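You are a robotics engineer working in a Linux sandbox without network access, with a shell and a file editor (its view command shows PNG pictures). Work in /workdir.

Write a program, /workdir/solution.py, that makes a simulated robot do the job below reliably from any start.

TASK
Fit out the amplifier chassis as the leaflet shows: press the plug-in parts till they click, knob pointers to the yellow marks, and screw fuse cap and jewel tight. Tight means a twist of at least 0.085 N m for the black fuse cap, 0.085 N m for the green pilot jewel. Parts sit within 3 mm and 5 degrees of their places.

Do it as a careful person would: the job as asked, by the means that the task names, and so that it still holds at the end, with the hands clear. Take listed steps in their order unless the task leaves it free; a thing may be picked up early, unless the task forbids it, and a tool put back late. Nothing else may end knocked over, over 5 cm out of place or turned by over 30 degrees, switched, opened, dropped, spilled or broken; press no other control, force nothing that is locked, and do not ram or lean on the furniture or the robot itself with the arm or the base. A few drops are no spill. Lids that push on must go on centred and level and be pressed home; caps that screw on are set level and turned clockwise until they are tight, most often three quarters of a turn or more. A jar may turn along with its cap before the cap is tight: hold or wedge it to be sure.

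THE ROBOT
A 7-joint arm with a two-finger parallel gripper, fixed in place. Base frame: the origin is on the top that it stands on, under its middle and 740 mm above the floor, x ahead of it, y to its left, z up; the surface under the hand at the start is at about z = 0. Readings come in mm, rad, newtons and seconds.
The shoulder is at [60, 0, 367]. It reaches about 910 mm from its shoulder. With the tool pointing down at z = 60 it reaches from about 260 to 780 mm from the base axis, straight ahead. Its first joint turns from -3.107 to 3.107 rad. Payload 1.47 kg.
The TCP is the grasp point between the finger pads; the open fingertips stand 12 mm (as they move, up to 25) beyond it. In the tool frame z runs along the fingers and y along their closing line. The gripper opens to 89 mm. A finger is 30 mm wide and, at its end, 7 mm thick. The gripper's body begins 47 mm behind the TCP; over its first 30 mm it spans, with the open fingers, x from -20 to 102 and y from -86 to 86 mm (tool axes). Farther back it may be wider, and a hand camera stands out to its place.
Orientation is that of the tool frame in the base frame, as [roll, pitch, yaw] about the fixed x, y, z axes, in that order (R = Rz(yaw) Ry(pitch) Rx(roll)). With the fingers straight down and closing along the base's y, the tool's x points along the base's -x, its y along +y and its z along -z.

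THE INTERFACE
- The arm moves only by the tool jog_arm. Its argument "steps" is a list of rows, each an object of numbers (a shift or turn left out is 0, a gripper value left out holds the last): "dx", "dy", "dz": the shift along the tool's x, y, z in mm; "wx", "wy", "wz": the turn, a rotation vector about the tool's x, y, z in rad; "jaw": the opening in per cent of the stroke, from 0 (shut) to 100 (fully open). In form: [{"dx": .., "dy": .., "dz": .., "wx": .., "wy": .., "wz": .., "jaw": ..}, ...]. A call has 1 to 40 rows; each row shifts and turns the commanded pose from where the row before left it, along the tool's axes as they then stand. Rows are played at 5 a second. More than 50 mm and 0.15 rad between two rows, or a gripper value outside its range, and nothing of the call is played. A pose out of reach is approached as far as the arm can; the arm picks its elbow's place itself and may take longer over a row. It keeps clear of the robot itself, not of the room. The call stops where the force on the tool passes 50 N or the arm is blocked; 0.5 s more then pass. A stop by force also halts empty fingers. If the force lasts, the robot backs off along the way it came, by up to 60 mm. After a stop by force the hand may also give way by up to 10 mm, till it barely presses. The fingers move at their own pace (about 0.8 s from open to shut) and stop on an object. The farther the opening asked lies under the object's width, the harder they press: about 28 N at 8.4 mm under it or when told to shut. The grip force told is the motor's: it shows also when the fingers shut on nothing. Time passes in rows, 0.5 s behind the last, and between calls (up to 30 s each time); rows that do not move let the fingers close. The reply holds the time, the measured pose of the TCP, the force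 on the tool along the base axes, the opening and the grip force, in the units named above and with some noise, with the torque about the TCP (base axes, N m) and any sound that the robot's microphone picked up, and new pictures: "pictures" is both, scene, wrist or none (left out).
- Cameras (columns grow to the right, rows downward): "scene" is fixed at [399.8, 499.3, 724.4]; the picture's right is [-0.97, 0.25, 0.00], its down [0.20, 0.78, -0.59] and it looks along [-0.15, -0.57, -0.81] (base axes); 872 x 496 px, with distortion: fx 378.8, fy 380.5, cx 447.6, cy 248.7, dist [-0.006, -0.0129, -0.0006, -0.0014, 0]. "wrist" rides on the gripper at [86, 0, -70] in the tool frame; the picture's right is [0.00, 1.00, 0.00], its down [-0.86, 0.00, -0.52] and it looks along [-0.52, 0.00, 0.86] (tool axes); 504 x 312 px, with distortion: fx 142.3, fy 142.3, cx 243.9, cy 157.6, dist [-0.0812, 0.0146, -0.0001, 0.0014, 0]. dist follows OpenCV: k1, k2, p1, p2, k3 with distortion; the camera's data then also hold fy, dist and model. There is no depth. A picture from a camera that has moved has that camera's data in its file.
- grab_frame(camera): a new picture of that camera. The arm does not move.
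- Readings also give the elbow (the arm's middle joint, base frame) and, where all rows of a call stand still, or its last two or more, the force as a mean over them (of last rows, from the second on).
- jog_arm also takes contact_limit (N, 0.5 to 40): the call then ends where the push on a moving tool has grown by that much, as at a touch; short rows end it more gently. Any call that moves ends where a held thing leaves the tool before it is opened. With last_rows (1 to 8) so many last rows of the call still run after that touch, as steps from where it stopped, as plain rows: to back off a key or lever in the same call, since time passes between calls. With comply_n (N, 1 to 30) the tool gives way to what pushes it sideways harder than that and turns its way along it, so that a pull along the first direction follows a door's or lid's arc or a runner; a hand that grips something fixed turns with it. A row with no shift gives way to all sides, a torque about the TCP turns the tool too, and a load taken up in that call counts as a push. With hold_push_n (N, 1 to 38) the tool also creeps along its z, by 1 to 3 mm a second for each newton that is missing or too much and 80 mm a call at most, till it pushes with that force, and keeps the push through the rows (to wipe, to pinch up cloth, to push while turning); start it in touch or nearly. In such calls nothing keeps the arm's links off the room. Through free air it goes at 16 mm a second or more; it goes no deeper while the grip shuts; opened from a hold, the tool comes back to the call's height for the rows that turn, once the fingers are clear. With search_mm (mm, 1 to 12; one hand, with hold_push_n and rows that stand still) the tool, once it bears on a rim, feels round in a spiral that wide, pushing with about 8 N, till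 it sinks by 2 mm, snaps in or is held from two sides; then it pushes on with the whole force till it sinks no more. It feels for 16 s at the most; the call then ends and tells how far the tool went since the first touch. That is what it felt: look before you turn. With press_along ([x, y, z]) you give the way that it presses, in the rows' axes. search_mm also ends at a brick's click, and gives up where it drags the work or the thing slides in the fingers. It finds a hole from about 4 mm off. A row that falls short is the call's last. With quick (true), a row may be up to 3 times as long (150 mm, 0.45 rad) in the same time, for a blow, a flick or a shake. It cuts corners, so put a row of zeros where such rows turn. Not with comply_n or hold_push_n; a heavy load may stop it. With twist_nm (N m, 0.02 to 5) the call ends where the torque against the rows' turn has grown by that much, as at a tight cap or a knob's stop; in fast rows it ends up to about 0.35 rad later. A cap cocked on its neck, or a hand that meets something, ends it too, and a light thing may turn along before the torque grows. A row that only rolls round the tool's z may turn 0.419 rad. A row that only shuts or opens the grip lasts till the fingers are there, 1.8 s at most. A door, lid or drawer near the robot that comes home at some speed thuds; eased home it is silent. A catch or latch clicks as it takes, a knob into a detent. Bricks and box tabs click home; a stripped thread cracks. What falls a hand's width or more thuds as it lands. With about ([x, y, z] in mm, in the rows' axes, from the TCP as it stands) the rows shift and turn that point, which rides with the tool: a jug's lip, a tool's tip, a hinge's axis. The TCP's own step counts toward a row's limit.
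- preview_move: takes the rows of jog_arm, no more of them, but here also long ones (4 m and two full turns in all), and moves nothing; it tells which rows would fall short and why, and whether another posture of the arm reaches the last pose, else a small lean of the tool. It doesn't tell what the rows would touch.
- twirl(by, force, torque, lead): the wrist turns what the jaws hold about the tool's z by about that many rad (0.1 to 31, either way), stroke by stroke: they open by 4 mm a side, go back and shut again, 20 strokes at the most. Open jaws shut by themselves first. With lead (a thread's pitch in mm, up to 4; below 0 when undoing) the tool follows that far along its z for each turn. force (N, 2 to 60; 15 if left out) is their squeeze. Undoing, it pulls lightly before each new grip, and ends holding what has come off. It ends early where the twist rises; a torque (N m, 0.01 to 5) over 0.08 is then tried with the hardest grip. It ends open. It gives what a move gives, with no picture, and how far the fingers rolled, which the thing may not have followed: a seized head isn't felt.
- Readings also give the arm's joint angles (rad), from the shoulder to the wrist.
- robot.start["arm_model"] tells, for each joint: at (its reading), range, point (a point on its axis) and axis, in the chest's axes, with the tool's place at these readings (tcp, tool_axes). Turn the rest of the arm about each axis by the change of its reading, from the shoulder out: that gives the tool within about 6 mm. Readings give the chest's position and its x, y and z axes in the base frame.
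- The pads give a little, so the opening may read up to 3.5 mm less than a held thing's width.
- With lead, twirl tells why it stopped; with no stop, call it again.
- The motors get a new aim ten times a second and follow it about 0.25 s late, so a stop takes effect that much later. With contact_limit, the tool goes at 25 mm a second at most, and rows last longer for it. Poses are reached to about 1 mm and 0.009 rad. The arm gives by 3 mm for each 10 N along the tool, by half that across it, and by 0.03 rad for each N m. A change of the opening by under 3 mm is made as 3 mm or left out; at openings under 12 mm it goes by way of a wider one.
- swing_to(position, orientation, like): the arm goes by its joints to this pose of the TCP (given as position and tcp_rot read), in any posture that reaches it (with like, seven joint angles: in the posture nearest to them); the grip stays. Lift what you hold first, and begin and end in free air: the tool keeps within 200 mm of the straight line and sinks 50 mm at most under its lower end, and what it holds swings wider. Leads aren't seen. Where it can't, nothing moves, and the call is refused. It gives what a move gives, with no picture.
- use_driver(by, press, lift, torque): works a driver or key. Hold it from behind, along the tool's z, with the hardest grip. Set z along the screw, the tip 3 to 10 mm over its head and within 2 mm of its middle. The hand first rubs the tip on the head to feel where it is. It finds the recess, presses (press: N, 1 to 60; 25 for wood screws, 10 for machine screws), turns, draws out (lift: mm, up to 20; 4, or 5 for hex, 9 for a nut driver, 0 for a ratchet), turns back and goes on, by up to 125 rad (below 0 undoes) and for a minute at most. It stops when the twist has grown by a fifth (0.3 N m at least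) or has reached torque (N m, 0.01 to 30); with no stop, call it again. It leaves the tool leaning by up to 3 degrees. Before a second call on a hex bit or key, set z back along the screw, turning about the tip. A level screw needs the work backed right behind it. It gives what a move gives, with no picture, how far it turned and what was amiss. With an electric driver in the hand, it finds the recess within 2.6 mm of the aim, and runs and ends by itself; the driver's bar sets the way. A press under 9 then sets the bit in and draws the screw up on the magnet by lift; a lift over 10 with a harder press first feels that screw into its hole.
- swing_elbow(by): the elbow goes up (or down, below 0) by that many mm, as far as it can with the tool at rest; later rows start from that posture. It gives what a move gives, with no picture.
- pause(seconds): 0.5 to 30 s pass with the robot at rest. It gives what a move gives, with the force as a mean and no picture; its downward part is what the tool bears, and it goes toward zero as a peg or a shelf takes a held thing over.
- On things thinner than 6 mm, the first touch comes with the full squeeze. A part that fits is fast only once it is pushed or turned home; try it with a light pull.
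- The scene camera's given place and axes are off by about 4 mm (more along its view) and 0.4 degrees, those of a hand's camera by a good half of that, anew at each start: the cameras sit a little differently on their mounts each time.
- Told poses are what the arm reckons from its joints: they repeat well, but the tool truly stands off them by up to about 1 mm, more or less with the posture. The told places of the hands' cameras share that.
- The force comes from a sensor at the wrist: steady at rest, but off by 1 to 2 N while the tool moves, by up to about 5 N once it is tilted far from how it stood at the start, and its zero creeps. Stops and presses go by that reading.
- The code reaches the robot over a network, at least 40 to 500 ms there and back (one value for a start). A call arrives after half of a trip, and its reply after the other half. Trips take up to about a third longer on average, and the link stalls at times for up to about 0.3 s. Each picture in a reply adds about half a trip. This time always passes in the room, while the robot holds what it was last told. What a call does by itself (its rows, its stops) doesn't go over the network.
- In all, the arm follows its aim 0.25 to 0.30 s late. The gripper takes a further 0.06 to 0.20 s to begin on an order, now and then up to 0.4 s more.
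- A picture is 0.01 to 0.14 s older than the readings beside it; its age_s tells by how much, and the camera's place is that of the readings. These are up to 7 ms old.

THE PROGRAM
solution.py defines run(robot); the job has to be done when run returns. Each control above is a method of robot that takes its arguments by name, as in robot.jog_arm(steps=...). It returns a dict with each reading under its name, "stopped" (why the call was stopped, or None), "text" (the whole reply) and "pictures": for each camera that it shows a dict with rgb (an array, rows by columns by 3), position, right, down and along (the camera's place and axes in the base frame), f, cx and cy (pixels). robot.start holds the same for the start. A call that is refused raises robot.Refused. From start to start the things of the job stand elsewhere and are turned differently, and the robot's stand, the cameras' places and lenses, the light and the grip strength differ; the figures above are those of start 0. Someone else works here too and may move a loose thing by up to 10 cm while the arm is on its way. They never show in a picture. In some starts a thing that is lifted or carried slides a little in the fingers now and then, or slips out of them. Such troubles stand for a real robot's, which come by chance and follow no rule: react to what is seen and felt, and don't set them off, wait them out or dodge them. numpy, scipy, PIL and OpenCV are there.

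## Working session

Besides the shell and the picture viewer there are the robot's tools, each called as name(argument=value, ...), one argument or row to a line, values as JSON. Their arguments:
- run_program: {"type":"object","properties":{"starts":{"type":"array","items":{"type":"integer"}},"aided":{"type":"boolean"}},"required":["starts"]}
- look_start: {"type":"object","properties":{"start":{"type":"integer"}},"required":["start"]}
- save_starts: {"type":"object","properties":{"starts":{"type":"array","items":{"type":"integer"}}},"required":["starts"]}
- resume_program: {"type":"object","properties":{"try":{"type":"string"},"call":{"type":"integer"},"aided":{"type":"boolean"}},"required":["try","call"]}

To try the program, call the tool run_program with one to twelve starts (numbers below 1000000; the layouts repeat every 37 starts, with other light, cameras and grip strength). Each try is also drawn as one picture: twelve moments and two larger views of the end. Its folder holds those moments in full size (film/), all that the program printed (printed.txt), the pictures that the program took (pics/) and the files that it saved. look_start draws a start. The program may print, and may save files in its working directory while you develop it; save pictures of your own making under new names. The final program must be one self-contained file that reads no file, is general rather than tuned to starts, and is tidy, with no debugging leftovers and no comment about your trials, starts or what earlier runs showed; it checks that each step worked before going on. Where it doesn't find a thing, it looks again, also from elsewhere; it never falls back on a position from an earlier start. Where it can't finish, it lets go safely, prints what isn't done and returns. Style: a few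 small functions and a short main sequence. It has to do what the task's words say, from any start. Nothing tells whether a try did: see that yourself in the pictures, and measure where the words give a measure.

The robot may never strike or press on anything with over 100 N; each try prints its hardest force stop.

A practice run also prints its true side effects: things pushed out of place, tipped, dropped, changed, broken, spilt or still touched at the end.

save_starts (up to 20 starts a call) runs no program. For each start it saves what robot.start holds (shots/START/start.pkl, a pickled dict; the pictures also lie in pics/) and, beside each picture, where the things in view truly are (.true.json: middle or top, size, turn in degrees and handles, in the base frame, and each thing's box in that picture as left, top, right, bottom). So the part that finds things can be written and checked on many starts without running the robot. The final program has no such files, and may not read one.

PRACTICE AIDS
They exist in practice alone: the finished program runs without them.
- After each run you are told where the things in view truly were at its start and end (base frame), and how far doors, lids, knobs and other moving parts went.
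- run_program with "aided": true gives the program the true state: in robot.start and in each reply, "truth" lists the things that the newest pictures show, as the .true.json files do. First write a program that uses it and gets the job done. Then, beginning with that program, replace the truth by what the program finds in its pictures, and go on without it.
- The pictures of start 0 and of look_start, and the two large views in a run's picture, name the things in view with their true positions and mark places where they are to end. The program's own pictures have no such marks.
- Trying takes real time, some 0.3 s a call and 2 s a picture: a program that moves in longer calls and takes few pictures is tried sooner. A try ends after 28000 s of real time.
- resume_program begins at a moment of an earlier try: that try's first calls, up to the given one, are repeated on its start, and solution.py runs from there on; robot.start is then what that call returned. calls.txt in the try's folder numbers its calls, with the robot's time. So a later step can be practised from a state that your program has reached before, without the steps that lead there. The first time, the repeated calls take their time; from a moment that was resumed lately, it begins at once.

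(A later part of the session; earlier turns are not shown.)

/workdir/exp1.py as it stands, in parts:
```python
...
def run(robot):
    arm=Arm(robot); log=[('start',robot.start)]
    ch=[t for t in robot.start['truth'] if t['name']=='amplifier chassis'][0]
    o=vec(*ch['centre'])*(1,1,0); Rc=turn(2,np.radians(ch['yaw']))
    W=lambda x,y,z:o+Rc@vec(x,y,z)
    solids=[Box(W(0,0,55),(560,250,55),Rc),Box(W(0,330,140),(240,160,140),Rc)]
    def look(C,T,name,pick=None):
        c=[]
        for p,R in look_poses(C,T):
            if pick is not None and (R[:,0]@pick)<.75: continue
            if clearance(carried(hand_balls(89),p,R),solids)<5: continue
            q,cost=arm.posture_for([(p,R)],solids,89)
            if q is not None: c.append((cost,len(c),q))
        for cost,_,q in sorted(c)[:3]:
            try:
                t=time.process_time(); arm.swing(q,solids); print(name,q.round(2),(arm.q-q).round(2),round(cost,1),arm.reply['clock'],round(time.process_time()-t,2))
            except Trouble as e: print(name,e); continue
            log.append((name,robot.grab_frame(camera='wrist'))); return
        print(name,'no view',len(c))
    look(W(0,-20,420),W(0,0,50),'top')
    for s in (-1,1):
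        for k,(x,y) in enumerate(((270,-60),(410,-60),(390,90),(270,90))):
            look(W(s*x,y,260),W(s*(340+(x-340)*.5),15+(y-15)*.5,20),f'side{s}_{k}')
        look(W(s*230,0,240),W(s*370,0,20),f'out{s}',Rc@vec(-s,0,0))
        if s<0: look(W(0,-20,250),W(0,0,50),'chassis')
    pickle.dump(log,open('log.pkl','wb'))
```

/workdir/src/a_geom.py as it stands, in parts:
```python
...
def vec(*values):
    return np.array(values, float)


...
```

View /workdir/v/a.png

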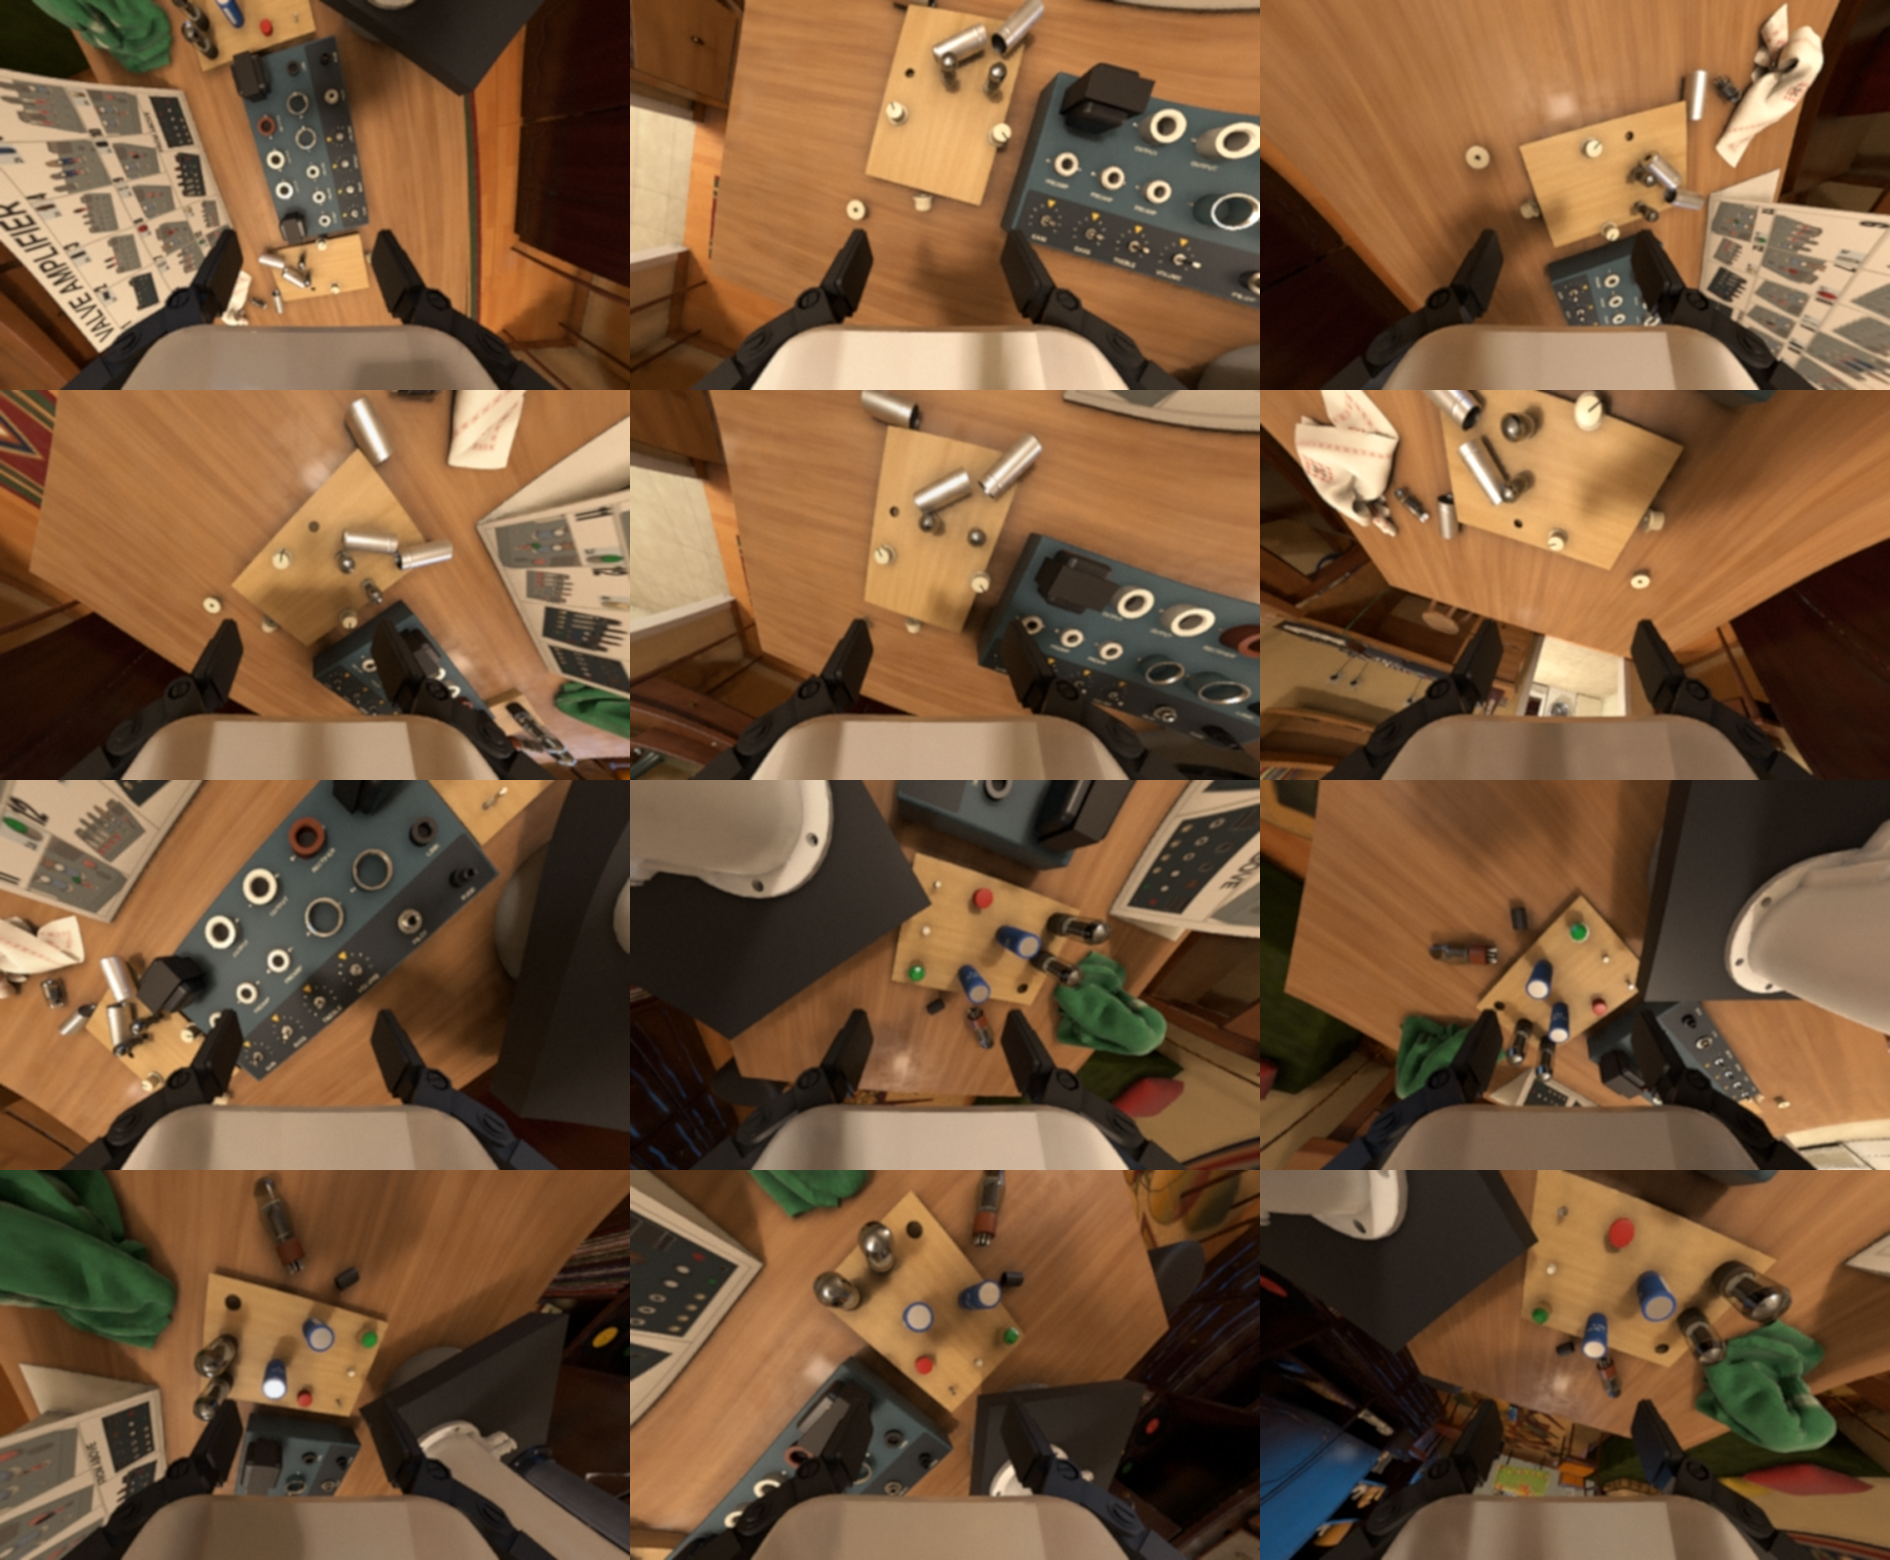

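```bash
cd /workdir; python3 - <<'E'
s=open('exp1.py').read()
i=s.index("    look(W(0,-20,420)")
s=s[:i]+'''    look(W(0,-20,420),W(0,0,50),'top',None)
    for s in (-1,1):
        for k,(x,y) in enumerate(((260,-70),(420,-70),(410,120),(260,120))):
            look(W(s*x,y,270),W(s*(340+(x-340)*.7),20+(y-20)*.7,20),f'side{s}_{k}')
        if s<0:
            for k,(x,y,d) in enumerate(((-110,0,(0,1,0)),(-70,0,(0,-1,0)),(40,0,(1,0,0)),(90,0,(0,1,0)))):
                look(W(x,y,235),W(x*.9,y,50),f'chassis{k}',Rc@vec(*d))
    pickle.dump(log,open('log.pkl','wb'))
'''
s=s.replace("; print(name,q.round(2),(arm.q-q).round(2),round(cost,1),arm.reply['clock'],round(time.process_time()-t,2))","")
open('exp1.py','w').write(s)
E
cat src/a_geom.py src/b_arm.py exp1.py > solution.py
```

```text
(no output)
```

run_program(
  starts=[0,1,2,3,4,5,6,7,8,9,10,11],
  aided=true,
)

```text
start 0: the program ran to its end; ended at 49 s after 30 calls; force stops 0; side effects: none; picture: runs/011_start0/film.png
truly, at the start (base frame, mm): amplifier chassis middle [365.0, 27.0, 51.0], turned -136.0 degrees; blue filter capacitor middle [212.0, -226.0, 49.0], turned -74.0 degrees; blue filter capacitor middle [137.0, -250.0, 49.0], turned 139.0 degrees; black-based output valve middle [289.0, -251.0, 53.0], turned -135.0 degrees; black-based output valve middle [249.0, -291.0, 53.0], turned -135.0 degrees; brown-based rectifier valve middle [113.0, -371.0, 18.0], turned 167.0 degrees; preamp valve middle [833.0, 123.0, 11.0], turned -180.0 degrees; screening can middle [786.0, 172.0, 14.0], turned -55.0 degrees; preamp valve middle [642.0, 192.0, 41.0], turned -135.0 degrees; screening can middle [667.0, 164.0, 32.0], turned 175.0 degrees; preamp valve middle [602.0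, 152.0, 41.0], turned -135.0 degrees; screening can middle [651.0, 89.0, 32.0], turned -162.0 degrees; cream pointer knob middle [639.0, 276.0, 28.0], turned -100.0 degrees; cream pointer knob middle [543.0, 174.0, 28.0], turned 95.0 degrees; cream pointer knob middle [556.0, 401.0, 10.0], turned -133.0 degrees; cream pointer knob middle [516.0, 308.0, 12.0], turned 41.0 degrees
truly, at the end (base frame, mm): amplifier chassis middle [365.0, 27.0, 51.0], turned -136.0 degrees; blue filter capacitor middle [212.0, -226.0, 49.0], turned -74.0 degrees; blue filter capacitor middle [137.0, -250.0, 49.0], turned 139.0 degrees; black-based output valve middle [289.0, -251.0, 53.0], turned -135.0 degrees; black-based output valve middle [249.0, -291.0, 53.0], turned -135.0 degrees; brown-based rectifier valve middle [113.0, -371.0, 18.0], turned 167.0 degrees; preamp valve middle [833.0, 123.0, 11.0], turned -180.0 degrees; screening can middle [786.0, 172.0, 14.0], turned -55.0 degrees; preamp valve middle [642.0, 192.0, 41.0], turned -135.0 degrees; screening can middle [667.0, 164.0, 32.0], turned 175.0 degrees; preamp valve middle [602.0, 152.0, 41.0], turned -135.0 degrees; screening can middle [651.0, 89.0, 32.0], turned -162.0 degrees; cream pointer knob middle [639.0, 276.0, 28.0], turned -100.0 degrees; cream pointer knob middle [543.0, 174.0, 28.0], turned 95.0 degrees; cream pointer knob middle [556.0, 401.0, 10.0], turned -133.0 degrees; cream pointer knob middle [516.0, 308.0, 12.0], turned 41.0 degrees

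start 1: the program ran to its end; ended at 38 s after 30 calls; force stops 0; side effects: none; picture: runs/011_start1/film.png
truly, at the start (base frame, mm): amplifier chassis middle [258.0, 82.0, 51.0], turned -93.0 degrees; blue filter capacitor middle [318.0, -173.0, 49.0], turned -90.0 degrees; blue filter capacitor middle [399.0, -357.0, 31.0], turned -90.0 degrees; white cartridge fuse middle [197.0, -173.0, 21.0], turned -90.0 degrees; black-based output valve middle [382.0, -173.0, 53.0], turned -90.0 degrees; black-based output valve middle [382.0, -230.0, 53.0], turned -90.0 degrees; brown-based rectifier valve middle [297.0, -400.0, 18.0], turned -113.0 degrees; preamp valve middle [464.0, 467.0, 10.0], turned 57.0 degrees; screening can middle [440.0, 422.0, 14.0], turned 167.0 degrees; preamp valve middle [318.0, 390.0, 41.0], turned -90.0 degrees; screening can middle [382.0, 390.0, 50.0], turned -90.0 degrees; preamp valve middle [318.0, 333.0, 41.0], turned -90.0 degrees; screening can middle [382.0, 333.0, 50.0], turned -90.0 degrees; cream pointer knob middle [257.0, 447.0, 28.0], turned -55.0 degrees; cream pointer knob middle [276.0, 310.0, 28.0], turned -82.0 degrees; cream pointer knob middle [130.0, 374.0, 10.0], turned 134.0 degrees
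truly, at the end (base frame, mm): amplifier chassis middle [258.0, 82.0, 51.0], turned -93.0 degrees; blue filter capacitor middle [318.0, -173.0, 49.0], turned -90.0 degrees; blue filter capacitor middle [399.0, -357.0, 31.0], turned -90.0 degrees; white cartridge fuse middle [197.0, -173.0, 21.0], turned -90.0 degrees; black-based output valve middle [382.0, -173.0, 53.0], turned -90.0 degrees; black-based output valve middle [382.0, -230.0, 53.0], turned -90.0 degrees; brown-based rectifier valve middle [297.0, -400.0, 18.0], turned -113.0 degrees; preamp valve middle [464.0, 467.0, 10.0], turned 57.0 degrees; screening can middle [440.0, 422.0, 14.0], turned 167.0 degrees; screening can middle [382.0, 390.0, 50.0], turned -90.0 degrees; screening can middle [382.0, 333.0, 50.0], turned -90.0 degrees; cream pointer knob middle [130.0, 374.0, 10.0], turned 134.0 degrees; cream pointer knob middle [197.0, 345.0, 28.0], turned -80.0 degrees; red link plug middle [257.0, -173.0, 24.0], turned -90.0 degrees; black fuse cap middle [332.0, -311.0, 29.0], turned 11.0 degrees; pilot bulb middle [197.0, -230.0, 18.0], turned -90.0 degrees
chassis3 no view 0

start 2: the program ran to its end; ended at 45 s after 28 calls; force stops 0; side effects: none; picture: runs/011_start2/film.png
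truly, at the start (base frame, mm): amplifier chassis middle [318.0, -64.0, 51.0], turned -135.0 degrees; blue filter capacitor middle [189.0, -261.0, 49.0], turned 54.0 degrees; blue filter capacitor middle [95.0, -461.0, 31.0], turned 17.0 degrees; black-based output valve middle [218.0, -322.0, 53.0], turned -135.0 degrees; black-based output valve middle [178.0, -362.0, 53.0], turned -135.0 degrees; brown-based rectifier valve middle [-5.0, -405.0, 18.0], turned -24.0 degrees; preamp valve middle [755.0, 109.0, 11.0], turned -94.0 degrees; screening can middle [657.0, 144.0, 32.0], turned 108.0 degrees; preamp valve middle [571.0, 122.0, 41.0], turned -135.0 degrees; screening can middle [614.0, 103.0, 32.0], turned 94.0 degrees; preamp valve middle [496.0, 52.0, 11.0], turned 133.0 degrees; screening can middle [553.0, 5.0, 28.0], turned -151.0 degrees; cream pointer knob middle [569.0, 205.0, 28.0], turned -100.0 degrees; cream pointer knob middle [488.0, 124.0, 28.0], turned -155.0 degrees; cream pointer knob middle [499.0, 231.0, 28.0], turned -29.0 degrees; cream pointer knob middle [399.0, 206.0, 10.0], turned -25.0 degrees
truly, at the end (base frame, mm): amplifier chassis middle [318.0, -64.0, 51.0], turned -135.0 degrees; blue filter capacitor middle [189.0, -261.0, 49.0], turned 54.0 degrees; blue filter capacitor middle [95.0, -461.0, 31.0], turned 17.0 degrees; white cartridge fuse middle [88.0, -191.0, 21.0], turned -135.0 degrees; black-based output valve middle [218.0, -322.0, 53.0], turned -135.0 degrees; black-based output valve middle [178.0, -362.0, 53.0], turned -135.0 degrees; brown-based rectifier valve middle [-5.0, -405.0, 18.0], turned -24.0 degrees; preamp valve middle [755.0, 109.0, 11.0], turned -94.0 degrees; screening can middle [657.0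, 144.0, 32.0], turned 108.0 degrees; preamp valve middle [571.0, 122.0, 41.0], turned -135.0 degrees; screening can middle [614.0, 103.0, 32.0], turned 94.0 degrees; screening can middle [553.0, 5.0, 28.0], turned -151.0 degrees; cream pointer knob middle [569.0, 205.0, 28.0], turned -100.0 degrees; cream pointer knob middle [488.0, 124.0, 28.0], turned -155.0 degrees; cream pointer knob middle [499.0, 231.0, 28.0], turned -29.0 degrees; cream pointer knob middle [399.0, 206.0, 10.0], turned -25.0 degrees
chassis3 no view 0

start 3: the program ran to its end; ended at 45 s after 32 calls; force stops 0; side effects: none; picture: runs/011_start3/film.png
truly, at the start (base frame, mm): amplifier chassis middle [346.0, -110.0, 51.0], turned -133.0 degrees; blue filter capacitor middle [174.0, -263.0, 49.0], turned -97.0 degrees; blue filter capacitor middle [78.0, -451.0, 31.0], turned -57.0 degrees; white cartridge fuse middle [88.0, -191.0, 21.0], turned -135.0 degrees; black-based output valve middle [218.0, -322.0, 53.0], turned -135.0 degrees; black-based output valve middle [178.0, -362.0, 53.0], turned -135.0 degrees; brown-based rectifier valve middle [138.0, -402.0, 56.0], turned -135.0 degrees; preamp valve middle [612.0, 162.0, 41.0], turned -135.0 degrees; screening can middle [675.0, 174.0, 14.0], turned 65.0 degrees; preamp valve middle [571.0, 122.0, 41.0], turned -135.0 degrees; screening can middle [601.0, 88.0, 32.0], turned 6.0 degrees; preamp valve middle [531.0, 81.0, 41.0], turned -135.0 degrees; screening can middle [576.0, 36.0, 50.0], turned -135.0 degrees; cream pointer knob middle [569.0, 205.0, 28.0], turned -100.0 degrees; cream pointer knob middle [488.0, 124.0, 28.0], turned -155.0 degrees; cream pointer knob middle [530.0, 309.0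, 10.0], turned 97.0 degrees
truly, at the end (base frame, mm): amplifier chassis middle [346.0, -110.0, 51.0], turned -133.0 degrees; blue filter capacitor middle [174.0, -263.0, 49.0], turned -97.0 degrees; blue filter capacitor middle [78.0, -451.0, 31.0], turned -57.0 degrees; white cartridge fuse middle [88.0, -191.0, 21.0], turned -135.0 degrees; black-based output valve middle [218.0, -322.0, 53.0], turned -135.0 degrees; black-based output valve middle [178.0, -362.0, 53.0], turned -135.0 degrees; brown-based rectifier valve middle [138.0, -402.0, 56.0], turned -135.0 degrees; preamp valve middle [612.0, 162.0, 41.0], turned -135.0 degrees; screening can middle [675.0, 174.0, 14.0], turned 65.0 degrees; preamp valve middle [571.0, 122.0, 41.0], turned -135.0 degrees; screening can middle [601.0, 88.0, 32.0], turned 6.0 degrees; preamp valve middle [531.0, 81.0, 41.0], turned -135.0 degrees; screening can middle [576.0, 36.0, 50.0], turned -135.0 degrees; cream pointer knob middle [569.0, 205.0, 28.0], turned -100.0 degrees; cream pointer knob middle [488.0, 124.0, 28.0], turned -155.0 degrees; cream pointer knob middle [530.0, 309.0, 10.0], turned 97.0 degrees

start 4: the program ran to its end; ended at 46 s after 30 calls; force stops 0; side effects: none; picture: runs/011_start4/film.png
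truly, at the start (base frame, mm): amplifier chassis middle [270.0, 280.0, 51.0], turned -90.0 degrees; blue filter capacitor middle [325.0, 39.0, 49.0], turned 28.0 degrees; blue filter capacitor middle [384.0, -170.0, 31.0], turned -90.0 degrees; white cartridge fuse middle [197.0, 27.0, 21.0], turned -90.0 degrees; black-based output valve middle [413.0, 104.0, 16.0], turned -78.0 degrees; black-based output valve middle [382.0, -30.0, 53.0], turned -90.0 degrees; brown-based rectifier valve middle [382.0, -87.0, 56.0], turned -90.0 degrees; preamp valve middle [431.0, 585.0, 11.0], turned 90.0 degrees; screening can middle [431.0, 717.0, 14.0], turned 11.0 degrees; preamp valve middle [331.0, 487.0, 11.0], turned -16.0 degrees; screening can middle [382.0, 590.0, 50.0], turned -90.0 degrees; preamp valve middle [318.0, 533.0, 41.0], turned -90.0 degrees; screening can middle [382.0, 533.0, 50.0], turned -90.0 degrees; cream pointer knob middle [257.0, 647.0, 28.0], turned -55.0 degrees; cream pointer knob middle [225.0, 508.0, 28.0], turned -161.0 degrees; cream pointer knob middle [142.0, 645.0, 10.0], turned -121.0 degrees
truly, at the end (base frame, mm): amplifier chassis middle [270.0, 280.0, 51.0], turned -90.0 degrees; blue filter capacitor middle [325.0, 39.0, 49.0], turned 28.0 degrees; blue filter capacitor middle [384.0, -170.0, 31.0], turned -90.0 degrees; white cartridge fuse middle [197.0, 27.0, 21.0], turned -90.0 degrees; black-based output valve middle [413.0, 104.0, 16.0], turned -78.0 degrees; black-based output valve middle [382.0, -30.0, 53.0], turned -90.0 degrees; brown-based rectifier valve middle [382.0, -87.0, 56.0], turned -90.0 degrees; preamp valve middle [431.0, 585.0, 11.0], turned 90.0 degrees; screening can middle [431.0, 717.0,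 14.0], turned 11.0 degrees; preamp valve middle [331.0, 487.0, 11.0], turned -16.0 degrees; screening can middle [382.0, 590.0, 50.0], turned -90.0 degrees; preamp valve middle [318.0, 533.0, 41.0], turned -90.0 degrees; screening can middle [382.0, 533.0, 50.0], turned -90.0 degrees; cream pointer knob middle [257.0, 647.0, 28.0], turned -55.0 degrees; cream pointer knob middle [225.0, 508.0, 28.0], turned -161.0 degrees; cream pointer knob middle [142.0, 645.0, 10.0], turned -121.0 degrees

start 5: the program ran to its end; ended at 43 s after 31 calls; force stops 0; side effects: none; picture: runs/011_start5/film.png
truly, at the start (base frame, mm): amplifier chassis middle [270.0, 180.0, 51.0], turned -90.0 degrees; blue filter capacitor middle [332.0, -125.0, 49.0], turned 143.0 degrees; blue filter capacitor middle [251.0, -200.0, 49.0], turned 61.0 degrees; white cartridge fuse middle [197.0, -73.0, 21.0], turned -90.0 degrees; black-based output valve middle [413.0, 1.0, 16.0], turned -67.0 degrees; black-based output valve middle [382.0, -130.0, 53.0], turned -90.0 degrees; brown-based rectifier valve middle [398.0, -243.0, 18.0], turned -121.0 degrees; preamp valve middle [454.0, 506.0, 11.0], turned -147.0 degrees; screening can middle [449.0, 610.0, 14.0], turned 41.0 degrees; preamp valve middle [318.0, 490.0, 41.0], turned -90.0 degrees; screening can middle [382.0, 490.0, 50.0], turned -90.0 degrees; preamp valve middle [348.0, 390.0, 11.0], turned -12.0 degrees; screening can middle [403.0, 408.0, 32.0], turned 73.0 degrees; cream pointer knob middle [257.0, 547.0, 28.0], turned -55.0 degrees; cream pointer knob middle [244.0, 422.0, 28.0], turned 104.0 degrees; cream pointer knob middle [115.0, 550.0, 12.0], turned -10.0 degrees
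truly, at the end (base frame, mm): amplifier chassis middle [270.0, 180.0, 51.0], turned -90.0 degrees; blue filter capacitor middle [332.0, -125.0, 49.0], turned 143.0 degrees; blue filter capacitor middle [251.0, -200.0, 49.0], turned 61.0 degrees; white cartridge fuse middle [197.0, -73.0, 21.0], turned -90.0 degrees; black-based output valve middle [413.0, 1.0, 16.0], turned -67.0 degrees; black-based output valve middle [382.0, -130.0, 53.0], turned -90.0 degrees; brown-based rectifier valve middle [398.0, -243.0, 18.0], turned -121.0 degrees; preamp valve middle [454.0, 506.0, 11.0], turned -147.0 degrees; screening can middle [449.0, 610.0, 14.0], turned 41.0 degrees; preamp valve middle [318.0, 490.0, 41.0], turned -90.0 degrees; screening can middle [382.0, 490.0, 50.0], turned -90.0 degrees; preamp valve middle [348.0, 390.0, 11.0], turned -12.0 degrees; screening can middle [403.0, 408.0, 32.0], turned 73.0 degrees; cream pointer knob middle [257.0, 547.0, 28.0], turned -55.0 degrees; cream pointer knob middle [244.0, 422.0, 28.0], turned 104.0 degrees; cream pointer knob middle [115.0, 550.0, 12.0], turned -10.0 degrees

start 6: the program ran to its end; ended at 51 s after 32 calls; force stops 0; side effects: none; picture: runs/011_start6/film.png
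truly, at the start (base frame, mm): amplifier chassis middle [312.0, 175.0, 51.0], turned -87.0 degrees; blue filter capacitor middle [308.0, -56.0, 49.0], turned -33.0 degrees; blue filter capacitor middle [240.0, -281.0, 31.0], turned 150.0 degrees; white cartridge fuse middle [197.0, -73.0, 21.0], turned -90.0 degrees; black-based output valve middle [382.0, -73.0, 53.0], turned -90.0 degrees; black-based output valve middle [382.0, -130.0, 53.0], turned -90.0 degrees; brown-based rectifier valve middle [320.0, -272.0, 18.0], turned -113.0 degrees; preamp valve middle [449.0, 465.0, 11.0], turned 29.0 degrees; screening can middle [476.0, 641.0, 14.0], turned 26.0 degrees; preamp valve middle [318.0, 490.0, 41.0], turned -90.0 degrees; screening can middle [382.0, 490.0, 50.0], turned -90.0 degrees; preamp valve middle [318.0, 433.0, 41.0], turned -90.0 degrees; screening can middle [382.0, 433.0, 50.0], turned -90.0 degrees; cream pointer knob middle [257.0, 547.0, 28.0], turned -55.0 degrees; cream pointer knob middle [215.0, 489.0, 28.0], turned -47.0 degrees; cream pointer knob middle [125.0, 554.0, 10.0], turned -72.0 degrees
truly, at the end (base frame, mm): amplifier chassis middle [312.0, 175.0, 51.0], turned -87.0 degrees; blue filter capacitor middle [308.0, -56.0, 49.0], turned -33.0 degrees; blue filter capacitor middle [240.0, -281.0, 31.0], turned 150.0 degrees; white cartridge fuse middle [197.0, -73.0, 21.0], turned -90.0 degrees; black-based output valve middle [382.0, -73.0, 53.0], turned -90.0 degrees; black-based output valve middle [382.0, -130.0, 53.0], turned -90.0 degrees; brown-based rectifier valve middle [320.0, -272.0, 18.0], turned -113.0 degrees; preamp valve middle [449.0, 465.0, 11.0], turned 29.0 degrees; screening can middle [476.0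, 641.0, 14.0], turned 26.0 degrees; preamp valve middle [318.0, 490.0, 41.0], turned -90.0 degrees; screening can middle [382.0, 490.0, 50.0], turned -90.0 degrees; preamp valve middle [318.0, 433.0, 41.0], turned -90.0 degrees; screening can middle [382.0, 433.0, 50.0], turned -90.0 degrees; cream pointer knob middle [257.0, 547.0, 28.0], turned -55.0 degrees; cream pointer knob middle [215.0, 489.0, 28.0], turned -47.0 degrees; cream pointer knob middle [125.0, 554.0, 10.0], turned -72.0 degrees

start 7: the program ran to its end; ended at 56 s after 29 calls; force stops 0; side effects: none; picture: runs/011_start7/film.png
truly, at the start (base frame, mm): amplifier chassis middle [270.0, 280.0, 51.0], turned -90.0 degrees; blue filter capacitor middle [396.0, 35.0, 49.0], turned 96.0 degrees; blue filter capacitor middle [327.0, -134.0, 31.0], turned 169.0 degrees; white cartridge fuse middle [197.0, 27.0, 21.0], turned -90.0 degrees; black-based output valve middle [413.0, 88.0, 16.0], turned 128.0 degrees; black-based output valve middle [382.0, -30.0, 53.0], turned -90.0 degrees; brown-based rectifier valve middle [394.0, -196.0, 18.0], turned -121.0 degrees; preamp valve middle [329.0, 726.0, 11.0], turned 150.0 degrees; screening can middle [390.0, 733.0, 14.0], turned -65.0 degrees; preamp valve middle [318.0, 590.0, 41.0], turned -90.0 degrees; screening can middle [382.0, 590.0, 50.0], turned -90.0 degrees; preamp valve middle [318.0, 533.0, 41.0], turned -90.0 degrees; screening can middle [382.0, 533.0, 50.0], turned -90.0 degrees; cream pointer knob middle [257.0, 647.0, 28.0], turned -55.0 degrees; cream pointer knob middle [257.0, 533.0, 28.0], turned -110.0 degrees; cream pointer knob middle [139.0, 637.0, 10.0], turned -7.0 degrees
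truly, at the end (base frame, mm): amplifier chassis middle [270.0, 280.0, 51.0], turned -90.0 degrees; blue filter capacitor middle [396.0, 35.0, 49.0], turned 96.0 degrees; blue filter capacitor middle [327.0, -134.0, 31.0], turned 169.0 degrees; white cartridge fuse middle [197.0, 27.0, 21.0], turned -90.0 degrees; black-based output valve middle [413.0, 88.0, 16.0], turned 128.0 degrees; black-based output valve middle [382.0, -30.0, 53.0], turned -90.0 degrees; brown-based rectifier valve middle [394.0, -196.0, 18.0], turned -121.0 degrees; preamp valve middle [329.0, 726.0, 11.0], turned 150.0 degrees; screening can middle [390.0, 733.0, 14.0], turned -65.0 degrees; preamp valve middle [318.0, 590.0, 41.0], turned -90.0 degrees; screening can middle [382.0, 590.0, 50.0], turned -90.0 degrees; preamp valve middle [318.0, 533.0, 41.0], turned -90.0 degrees; screening can middle [382.0, 533.0, 50.0], turned -90.0 degrees; cream pointer knob middle [257.0, 647.0, 28.0], turned -55.0 degrees; cream pointer knob middle [257.0, 533.0, 28.0], turned -110.0 degrees; cream pointer knob middle [139.0, 637.0, 10.0], turned -7.0 degrees

start 8: the program ran to its end; ended at 51 s after 32 calls; force stops 0; side effects: none; picture: runs/011_start8/film.png
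truly, at the start (base frame, mm): amplifier chassis middle [292.0, 72.0, 51.0], turned -95.0 degrees; blue filter capacitor middle [314.0, -221.0, 49.0], turned 134.0 degrees; blue filter capacitor middle [257.0, -362.0, 31.0], turned 42.0 degrees; white cartridge fuse middle [197.0, -173.0, 21.0], turned -90.0 degrees; black-based output valve middle [382.0, -173.0, 53.0], turned -90.0 degrees; black-based output valve middle [382.0, -230.0, 53.0], turned -90.0 degrees; brown-based rectifier valve middle [393.0, -353.0, 18.0], turned -103.0 degrees; preamp valve middle [342.0, 494.0, 11.0], turned -12.0 degrees; screening can middle [464.0, 395.0, 14.0], turned -31.0 degrees; preamp valve middle [318.0, 390.0, 41.0], turned -90.0 degrees; screening can middle [382.0, 390.0, 50.0], turned -90.0 degrees; preamp valve middle [318.0, 333.0, 41.0], turned -90.0 degrees; screening can middle [382.0, 333.0, 50.0], turned -90.0 degrees; cream pointer knob middle [257.0, 447.0, 28.0], turned -55.0 degrees; cream pointer knob middle [253.0, 309.0, 28.0], turned -73.0 degrees; cream pointer knob middle [115.0, 404.0, 10.0], turned 175.0 degrees
truly, at the end (base frame, mm): amplifier chassis middle [292.0, 72.0, 51.0], turned -95.0 degrees; blue filter capacitor middle [314.0, -221.0, 49.0], turned 134.0 degrees; blue filter capacitor middle [257.0, -362.0, 31.0], turned 42.0 degrees; white cartridge fuse middle [197.0, -173.0, 21.0], turned -90.0 degrees; black-based output valve middle [382.0, -173.0, 53.0], turned -90.0 degrees; black-based output valve middle [382.0, -230.0, 53.0], turned -90.0 degrees; brown-based rectifier valve middle [393.0, -353.0, 18.0], turned -103.0 degrees; preamp valve middle [342.0, 494.0, 11.0], turned -12.0 degrees; screening can middle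 [464.0, 395.0, 14.0], turned -31.0 degrees; preamp valve middle [318.0, 390.0, 41.0], turned -90.0 degrees; screening can middle [382.0, 390.0, 50.0], turned -90.0 degrees; preamp valve middle [318.0, 333.0, 41.0], turned -90.0 degrees; screening can middle [382.0, 333.0, 50.0], turned -90.0 degrees; cream pointer knob middle [257.0, 447.0, 28.0], turned -55.0 degrees; cream pointer knob middle [115.0, 404.0, 10.0], turned 175.0 degrees; cream pointer knob middle [126.0, 352.0, 12.0], turned 8.0 degrees
chassis2 no free way for the arm

start 9: the program ran to its end; ended at 42 s after 31 calls; force stops 0; side effects: none; picture: runs/011_start9/film.png
truly, at the start (base frame, mm): amplifier chassis middle [270.0, 180.0, 51.0], turned -90.0 degrees; blue filter capacitor middle [335.0, -149.0, 49.0], turned 90.0 degrees; blue filter capacitor middle [388.0, -258.0, 31.0], turned -41.0 degrees; black-based output valve middle [382.0, -73.0, 53.0], turned -90.0 degrees; black-based output valve middle [382.0, -130.0, 53.0], turned -90.0 degrees; brown-based rectifier valve middle [285.0, -278.0, 18.0], turned -95.0 degrees; preamp valve middle [413.0, 612.0, 11.0], turned 31.0 degrees; screening can middle [465.0, 542.0, 14.0], turned 0.0 degrees; preamp valve middle [318.0, 490.0, 41.0], turned -90.0 degrees; screening can middle [334.0, 386.0, 14.0], turned -90.0 degrees; preamp valve middle [400.0, 379.0, 11.0], turned -140.0 degrees; screening can middle [391.0, 449.0, 32.0], turned -163.0 degrees; cream pointer knob middle [257.0, 547.0, 28.0], turned -55.0 degrees; cream pointer knob middle [171.0, 412.0, 28.0], turned 97.0 degrees; cream pointer knob middle [115.0, 566.0, 10.0], turned -13.0 degrees; cream pointer knob middle [132.0, 505.0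, 10.0], turned -43.0 degrees
truly, at the end (base frame, mm): amplifier chassis middle [270.0, 180.0, 51.0], turned -90.0 degrees; blue filter capacitor middle [335.0, -149.0, 49.0], turned 90.0 degrees; blue filter capacitor middle [388.0, -258.0, 31.0], turned -41.0 degrees; white cartridge fuse middle [197.0, -73.0, 21.0], turned -90.0 degrees; black-based output valve middle [382.0, -73.0, 53.0], turned -90.0 degrees; black-based output valve middle [382.0, -130.0, 53.0], turned -90.0 degrees; brown-based rectifier valve middle [285.0, -278.0, 18.0], turned -95.0 degrees; preamp valve middle [413.0, 612.0, 11.0], turned 31.0 degrees; screening can middle [465.0, 542.0, 14.0], turned 0.0 degrees; preamp valve middle [318.0, 490.0, 41.0], turned -90.0 degrees; screening can middle [334.0, 386.0, 14.0], turned -90.0 degrees; preamp valve middle [400.0, 379.0, 11.0], turned -140.0 degrees; screening can middle [391.0, 449.0, 32.0], turned -163.0 degrees; cream pointer knob middle [257.0, 547.0, 28.0], turned -55.0 degrees; cream pointer knob middle [171.0, 412.0, 28.0], turned 97.0 degrees; cream pointer knob middle [115.0, 566.0, 10.0], turned -13.0 degrees

start 10: the program ran to its end; ended at 43 s after 30 calls; force stops 0; side effects: none; picture: runs/011_start10/film.png
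truly, at the start (base frame, mm): amplifier chassis middle [245.0, 175.0, 51.0], turned -95.0 degrees; blue filter capacitor middle [307.0, -126.0, 49.0], turned 53.0 degrees; blue filter capacitor middle [409.0, -252.0, 31.0], turned 121.0 degrees; white cartridge fuse middle [197.0, -73.0, 21.0], turned -90.0 degrees; black-based output valve middle [382.0, -73.0, 53.0], turned -90.0 degrees; black-based output valve middle [382.0, -130.0, 53.0], turned -90.0 degrees; brown-based rectifier valve middle [272.0, -298.0, 18.0], turned -19.0 degrees; preamp valve middle [443.0, 605.0, 11.0], turned 31.0 degrees; screening can middle [385.0, 631.0, 14.0], turned 32.0 degrees; preamp valve middle [318.0, 490.0, 41.0], turned -90.0 degrees; screening can middle [382.0, 490.0, 50.0], turned -90.0 degrees; preamp valve middle [318.0, 433.0, 41.0], turned -90.0 degrees; screening can middle [422.0, 391.0, 14.0], turned -48.0 degrees; cream pointer knob middle [257.0, 547.0, 28.0], turned -55.0 degrees; cream pointer knob middle [177.0, 408.0, 28.0], turned -30.0 degrees; cream pointer knob middle [101.0, 444.0, 10.0], turned -49.0 degrees
truly, at the end (base frame, mm): amplifier chassis middle [245.0, 175.0, 51.0], turned -95.0 degrees; blue filter capacitor middle [307.0, -126.0, 49.0], turned 53.0 degrees; blue filter capacitor middle [409.0, -252.0, 31.0], turned 121.0 degrees; white cartridge fuse middle [197.0, -73.0, 21.0], turned -90.0 degrees; black-based output valve middle [382.0, -73.0, 53.0], turned -90.0 degrees; black-based output valve middle [382.0, -130.0, 53.0], turned -90.0 degrees; brown-based rectifier valve middle [272.0, -298.0, 18.0], turned -19.0 degrees; preamp valve middle [443.0, 605.0, 11.0], turned 31.0 degrees; screening can middle [385.0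, 631.0, 14.0], turned 32.0 degrees; preamp valve middle [318.0, 490.0, 41.0], turned -90.0 degrees; screening can middle [382.0, 490.0, 50.0], turned -90.0 degrees; preamp valve middle [318.0, 433.0, 41.0], turned -90.0 degrees; screening can middle [422.0, 391.0, 14.0], turned -48.0 degrees; cream pointer knob middle [257.0, 547.0, 28.0], turned -55.0 degrees; cream pointer knob middle [177.0, 408.0, 28.0], turned -30.0 degrees; cream pointer knob middle [101.0, 444.0, 10.0], turned -49.0 degrees

start 11: the program ran to its end; ended at 51 s after 29 calls; force stops 0; side effects: none; picture: runs/011_start11/film.png
truly, at the start (base frame, mm): amplifier chassis middle [270.0, 230.0, 51.0], turned -90.0 degrees; blue filter capacitor middle [336.0, -48.0, 49.0], turned 167.0 degrees; blue filter capacitor middle [354.0, -236.0, 31.0], turned -14.0 degrees; black-based output valve middle [382.0, -23.0, 53.0], turned -90.0 degrees; black-based output valve middle [382.0, -80.0, 53.0], turned -90.0 degrees; brown-based rectifier valve middle [257.0, -238.0, 18.0], turned -164.0 degrees; preamp valve middle [431.0, 575.0, 11.0], turned -97.0 degrees; screening can middle [419.0, 671.0, 14.0], turned 61.0 degrees; preamp valve middle [318.0, 540.0, 41.0], turned -90.0 degrees; screening can middle [392.0, 462.0, 32.0], turned 76.0 degrees; preamp valve middle [318.0, 483.0, 41.0], turned -90.0 degrees; screening can middle [405.0, 403.0, 14.0], turned -31.0 degrees; cream pointer knob middle [257.0, 597.0, 28.0], turned -55.0 degrees; cream pointer knob middle [256.0, 457.0, 28.0], turned -80.0 degrees; cream pointer knob middle [153.0, 514.0, 12.0], turned 86.0 degrees; cream pointer knob middle [153.0, 641.0, 10.0], turned 83.0 degrees
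truly, at the end (base frame, mm): amplifier chassis middle [270.0, 230.0, 51.0], turned -90.0 degrees; blue filter capacitor middle [336.0, -48.0, 49.0], turned 167.0 degrees; blue filter capacitor middle [354.0, -236.0, 31.0], turned -14.0 degrees; black-based output valve middle [382.0, -23.0, 53.0], turned -90.0 degrees; black-based output valve middle [382.0, -80.0, 53.0], turned -90.0 degrees; brown-based rectifier valve middle [257.0, -238.0, 18.0], turned -164.0 degrees; preamp valve middle [431.0, 575.0, 11.0], turned -97.0 degrees; screening can middle [419.0, 671.0, 14.0], turned 61.0 degrees; preamp valve middle [318.0, 540.0, 41.0], turned -90.0 degrees; screening can middle [392.0, 462.0, 32.0], turned 76.0 degrees; preamp valve middle [318.0, 483.0, 41.0], turned -90.0 degrees; screening can middle [405.0, 403.0, 14.0], turned -31.0 degrees; cream pointer knob middle [257.0, 597.0, 28.0], turned -55.0 degrees; cream pointer knob middle [256.0, 457.0, 28.0], turned -80.0 degrees; cream pointer knob middle [153.0, 514.0, 12.0], turned 86.0 degrees; cream pointer knob middle [153.0, 641.0, 10.0], turned 83.0 degrees
```

```bash
cd /workdir; ls; ls runs | tail -20; wc -l src/*.py *.py; cat src/a_geom.py
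```

```text
base0.py
cam0.py
exp1.py
kin0.py
kin1.py
lib0.py
m1.py
pics
runs
shots
solution.py
src
start0
tools_dump.py
tools_sheet.py
v
004_start6
005_start6
006_start6
007_start6
008_start6
009_start6
010_start0
010_start35
011_start0
011_start1
011_start10
011_start11
011_start2
011_start3
011_start4
011_start5
011_start6
011_start7
011_start8
011_start9
  108 src/a_geom.py
  187 src/b_arm.py
   45 base0.py
   24 cam0.py
   35 exp1.py
   37 kin0.py
   16 kin1.py
  106 lib0.py
   24 m1.py
  330 solution.py
   14 tools_dump.py
   13 tools_sheet.py
  939 total
import cv2
import numpy as np
from scipy.optimize import least_squares
from scipy.spatial.transform import Rotation

# ---------------------------------------------------------------- geometry

UP = np.array([0.0, 0.0, 1.0])


def vec(*values):
    return np.array(values, float)


def norm(v):
    return np.sqrt(dot(v, v))


def dot(a, b):
    return np.einsum("...i,...i->...", a, b)


def unit(v):
    return v / np.maximum(norm(v), 1e-9)[..., None]


def wrap(angle):
    return (angle + np.pi) % (2 * np.pi) - np.pi


def heading(angle):
    """The level unit vector at this angle from the base's x."""
    return np.stack([np.cos(angle), np.sin(angle), np.zeros(np.shape(angle))], -1)


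def turn(axis, angle):
    """Rotation matrices about x, y or z (axis 0, 1 or 2)."""
    j, k = (axis + 1) % 3, (axis + 2) % 3
    R = np.zeros(np.shape(angle) + (3, 3))
    R[..., axis, axis] = 1
    R[..., j, j] = R[..., k, k] = np.cos(angle)
    R[..., k, j], R[..., j, k] = np.sin(angle), -np.sin(angle)
    return R


def frame(z, x):
    """Rotation matrices with this z axis and an x axis as near as can be to x."""
    z = unit(z)
    x = unit(x - z * dot(x, z)[..., None])
    return np.stack(np.broadcast_arrays(x, np.cross(z, x), z), -1)


def rotvec(R):
    return Rotation.from_matrix(R).as_rotvec()


def rotation(v):
    return Rotation.from_rotvec(v).as_matrix()


def angle_between(a, b):
    return np.arctan2(norm(np.cross(a, b)), dot(a, b))


def grid(*axes):
    """All combinations of the values, one column for each axis."""
    return np.stack(np.meshgrid(*axes, indexing="ij"), -1).reshape(-1, len(axes)).astype(float)


class Box:
    def __init__(self, centre, half, R=np.eye(3)):
        self.centre, self.half, self.R = np.asarray(centre, float), np.asarray(half, float), R

    def distance(self, points):
        d = np.abs((points - self.centre) @ self.R) - self.half
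        return norm(np.maximum(d, 0)) + np.minimum(d.max(-1), 0)


class Cylinder:
    def __init__(self, foot, axis, length, radius):
        self.centre, self.axis = foot + axis * length / 2, axis
        self.half = vec(radius, length / 2)

    def distance(self, points):
        offset = points - self.centre
        along = offset @ self.axis
        a = np.sqrt(np.maximum(dot(offset, offset) - along ** 2, 0)) - self.half[0]
        b = np.abs(along) - self.half[1]
        return np.hypot(np.maximum(a, 0), np.maximum(b, 0)) + np.minimum(np.maximum(a, b), 0)


def clearance(balls, solids, far=40.0):
    """Least gap between sets of balls (..., n, [x, y, z, radius]) and the table or the solids."""
    points, radii = balls[..., :3], balls[..., 3]
    gap = np.minimum(points[..., 2] - radii, far)
    flat = points.reshape(-1, 3)
    low, high, reach = flat.min(0), flat.max(0), radii.max() + far
    for solid in solids:
        if norm(np.clip(solid.centre, low, high) - solid.centre) < norm(solid.half) + reach:
            gap = np.minimum(gap, solid.distance(points) - radii)
    return gap.min(-1)


def carried(balls, p, R):
    """Balls given in a frame, placed at the poses (p, R) of that frame."""
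    points = p[..., None, :] + balls[:, :3] @ np.swapaxes(R, -1, -2)
    return np.concatenate([points, np.broadcast_to(balls[:, 3:], points.shape[:-1] + (1,))], -1)
```

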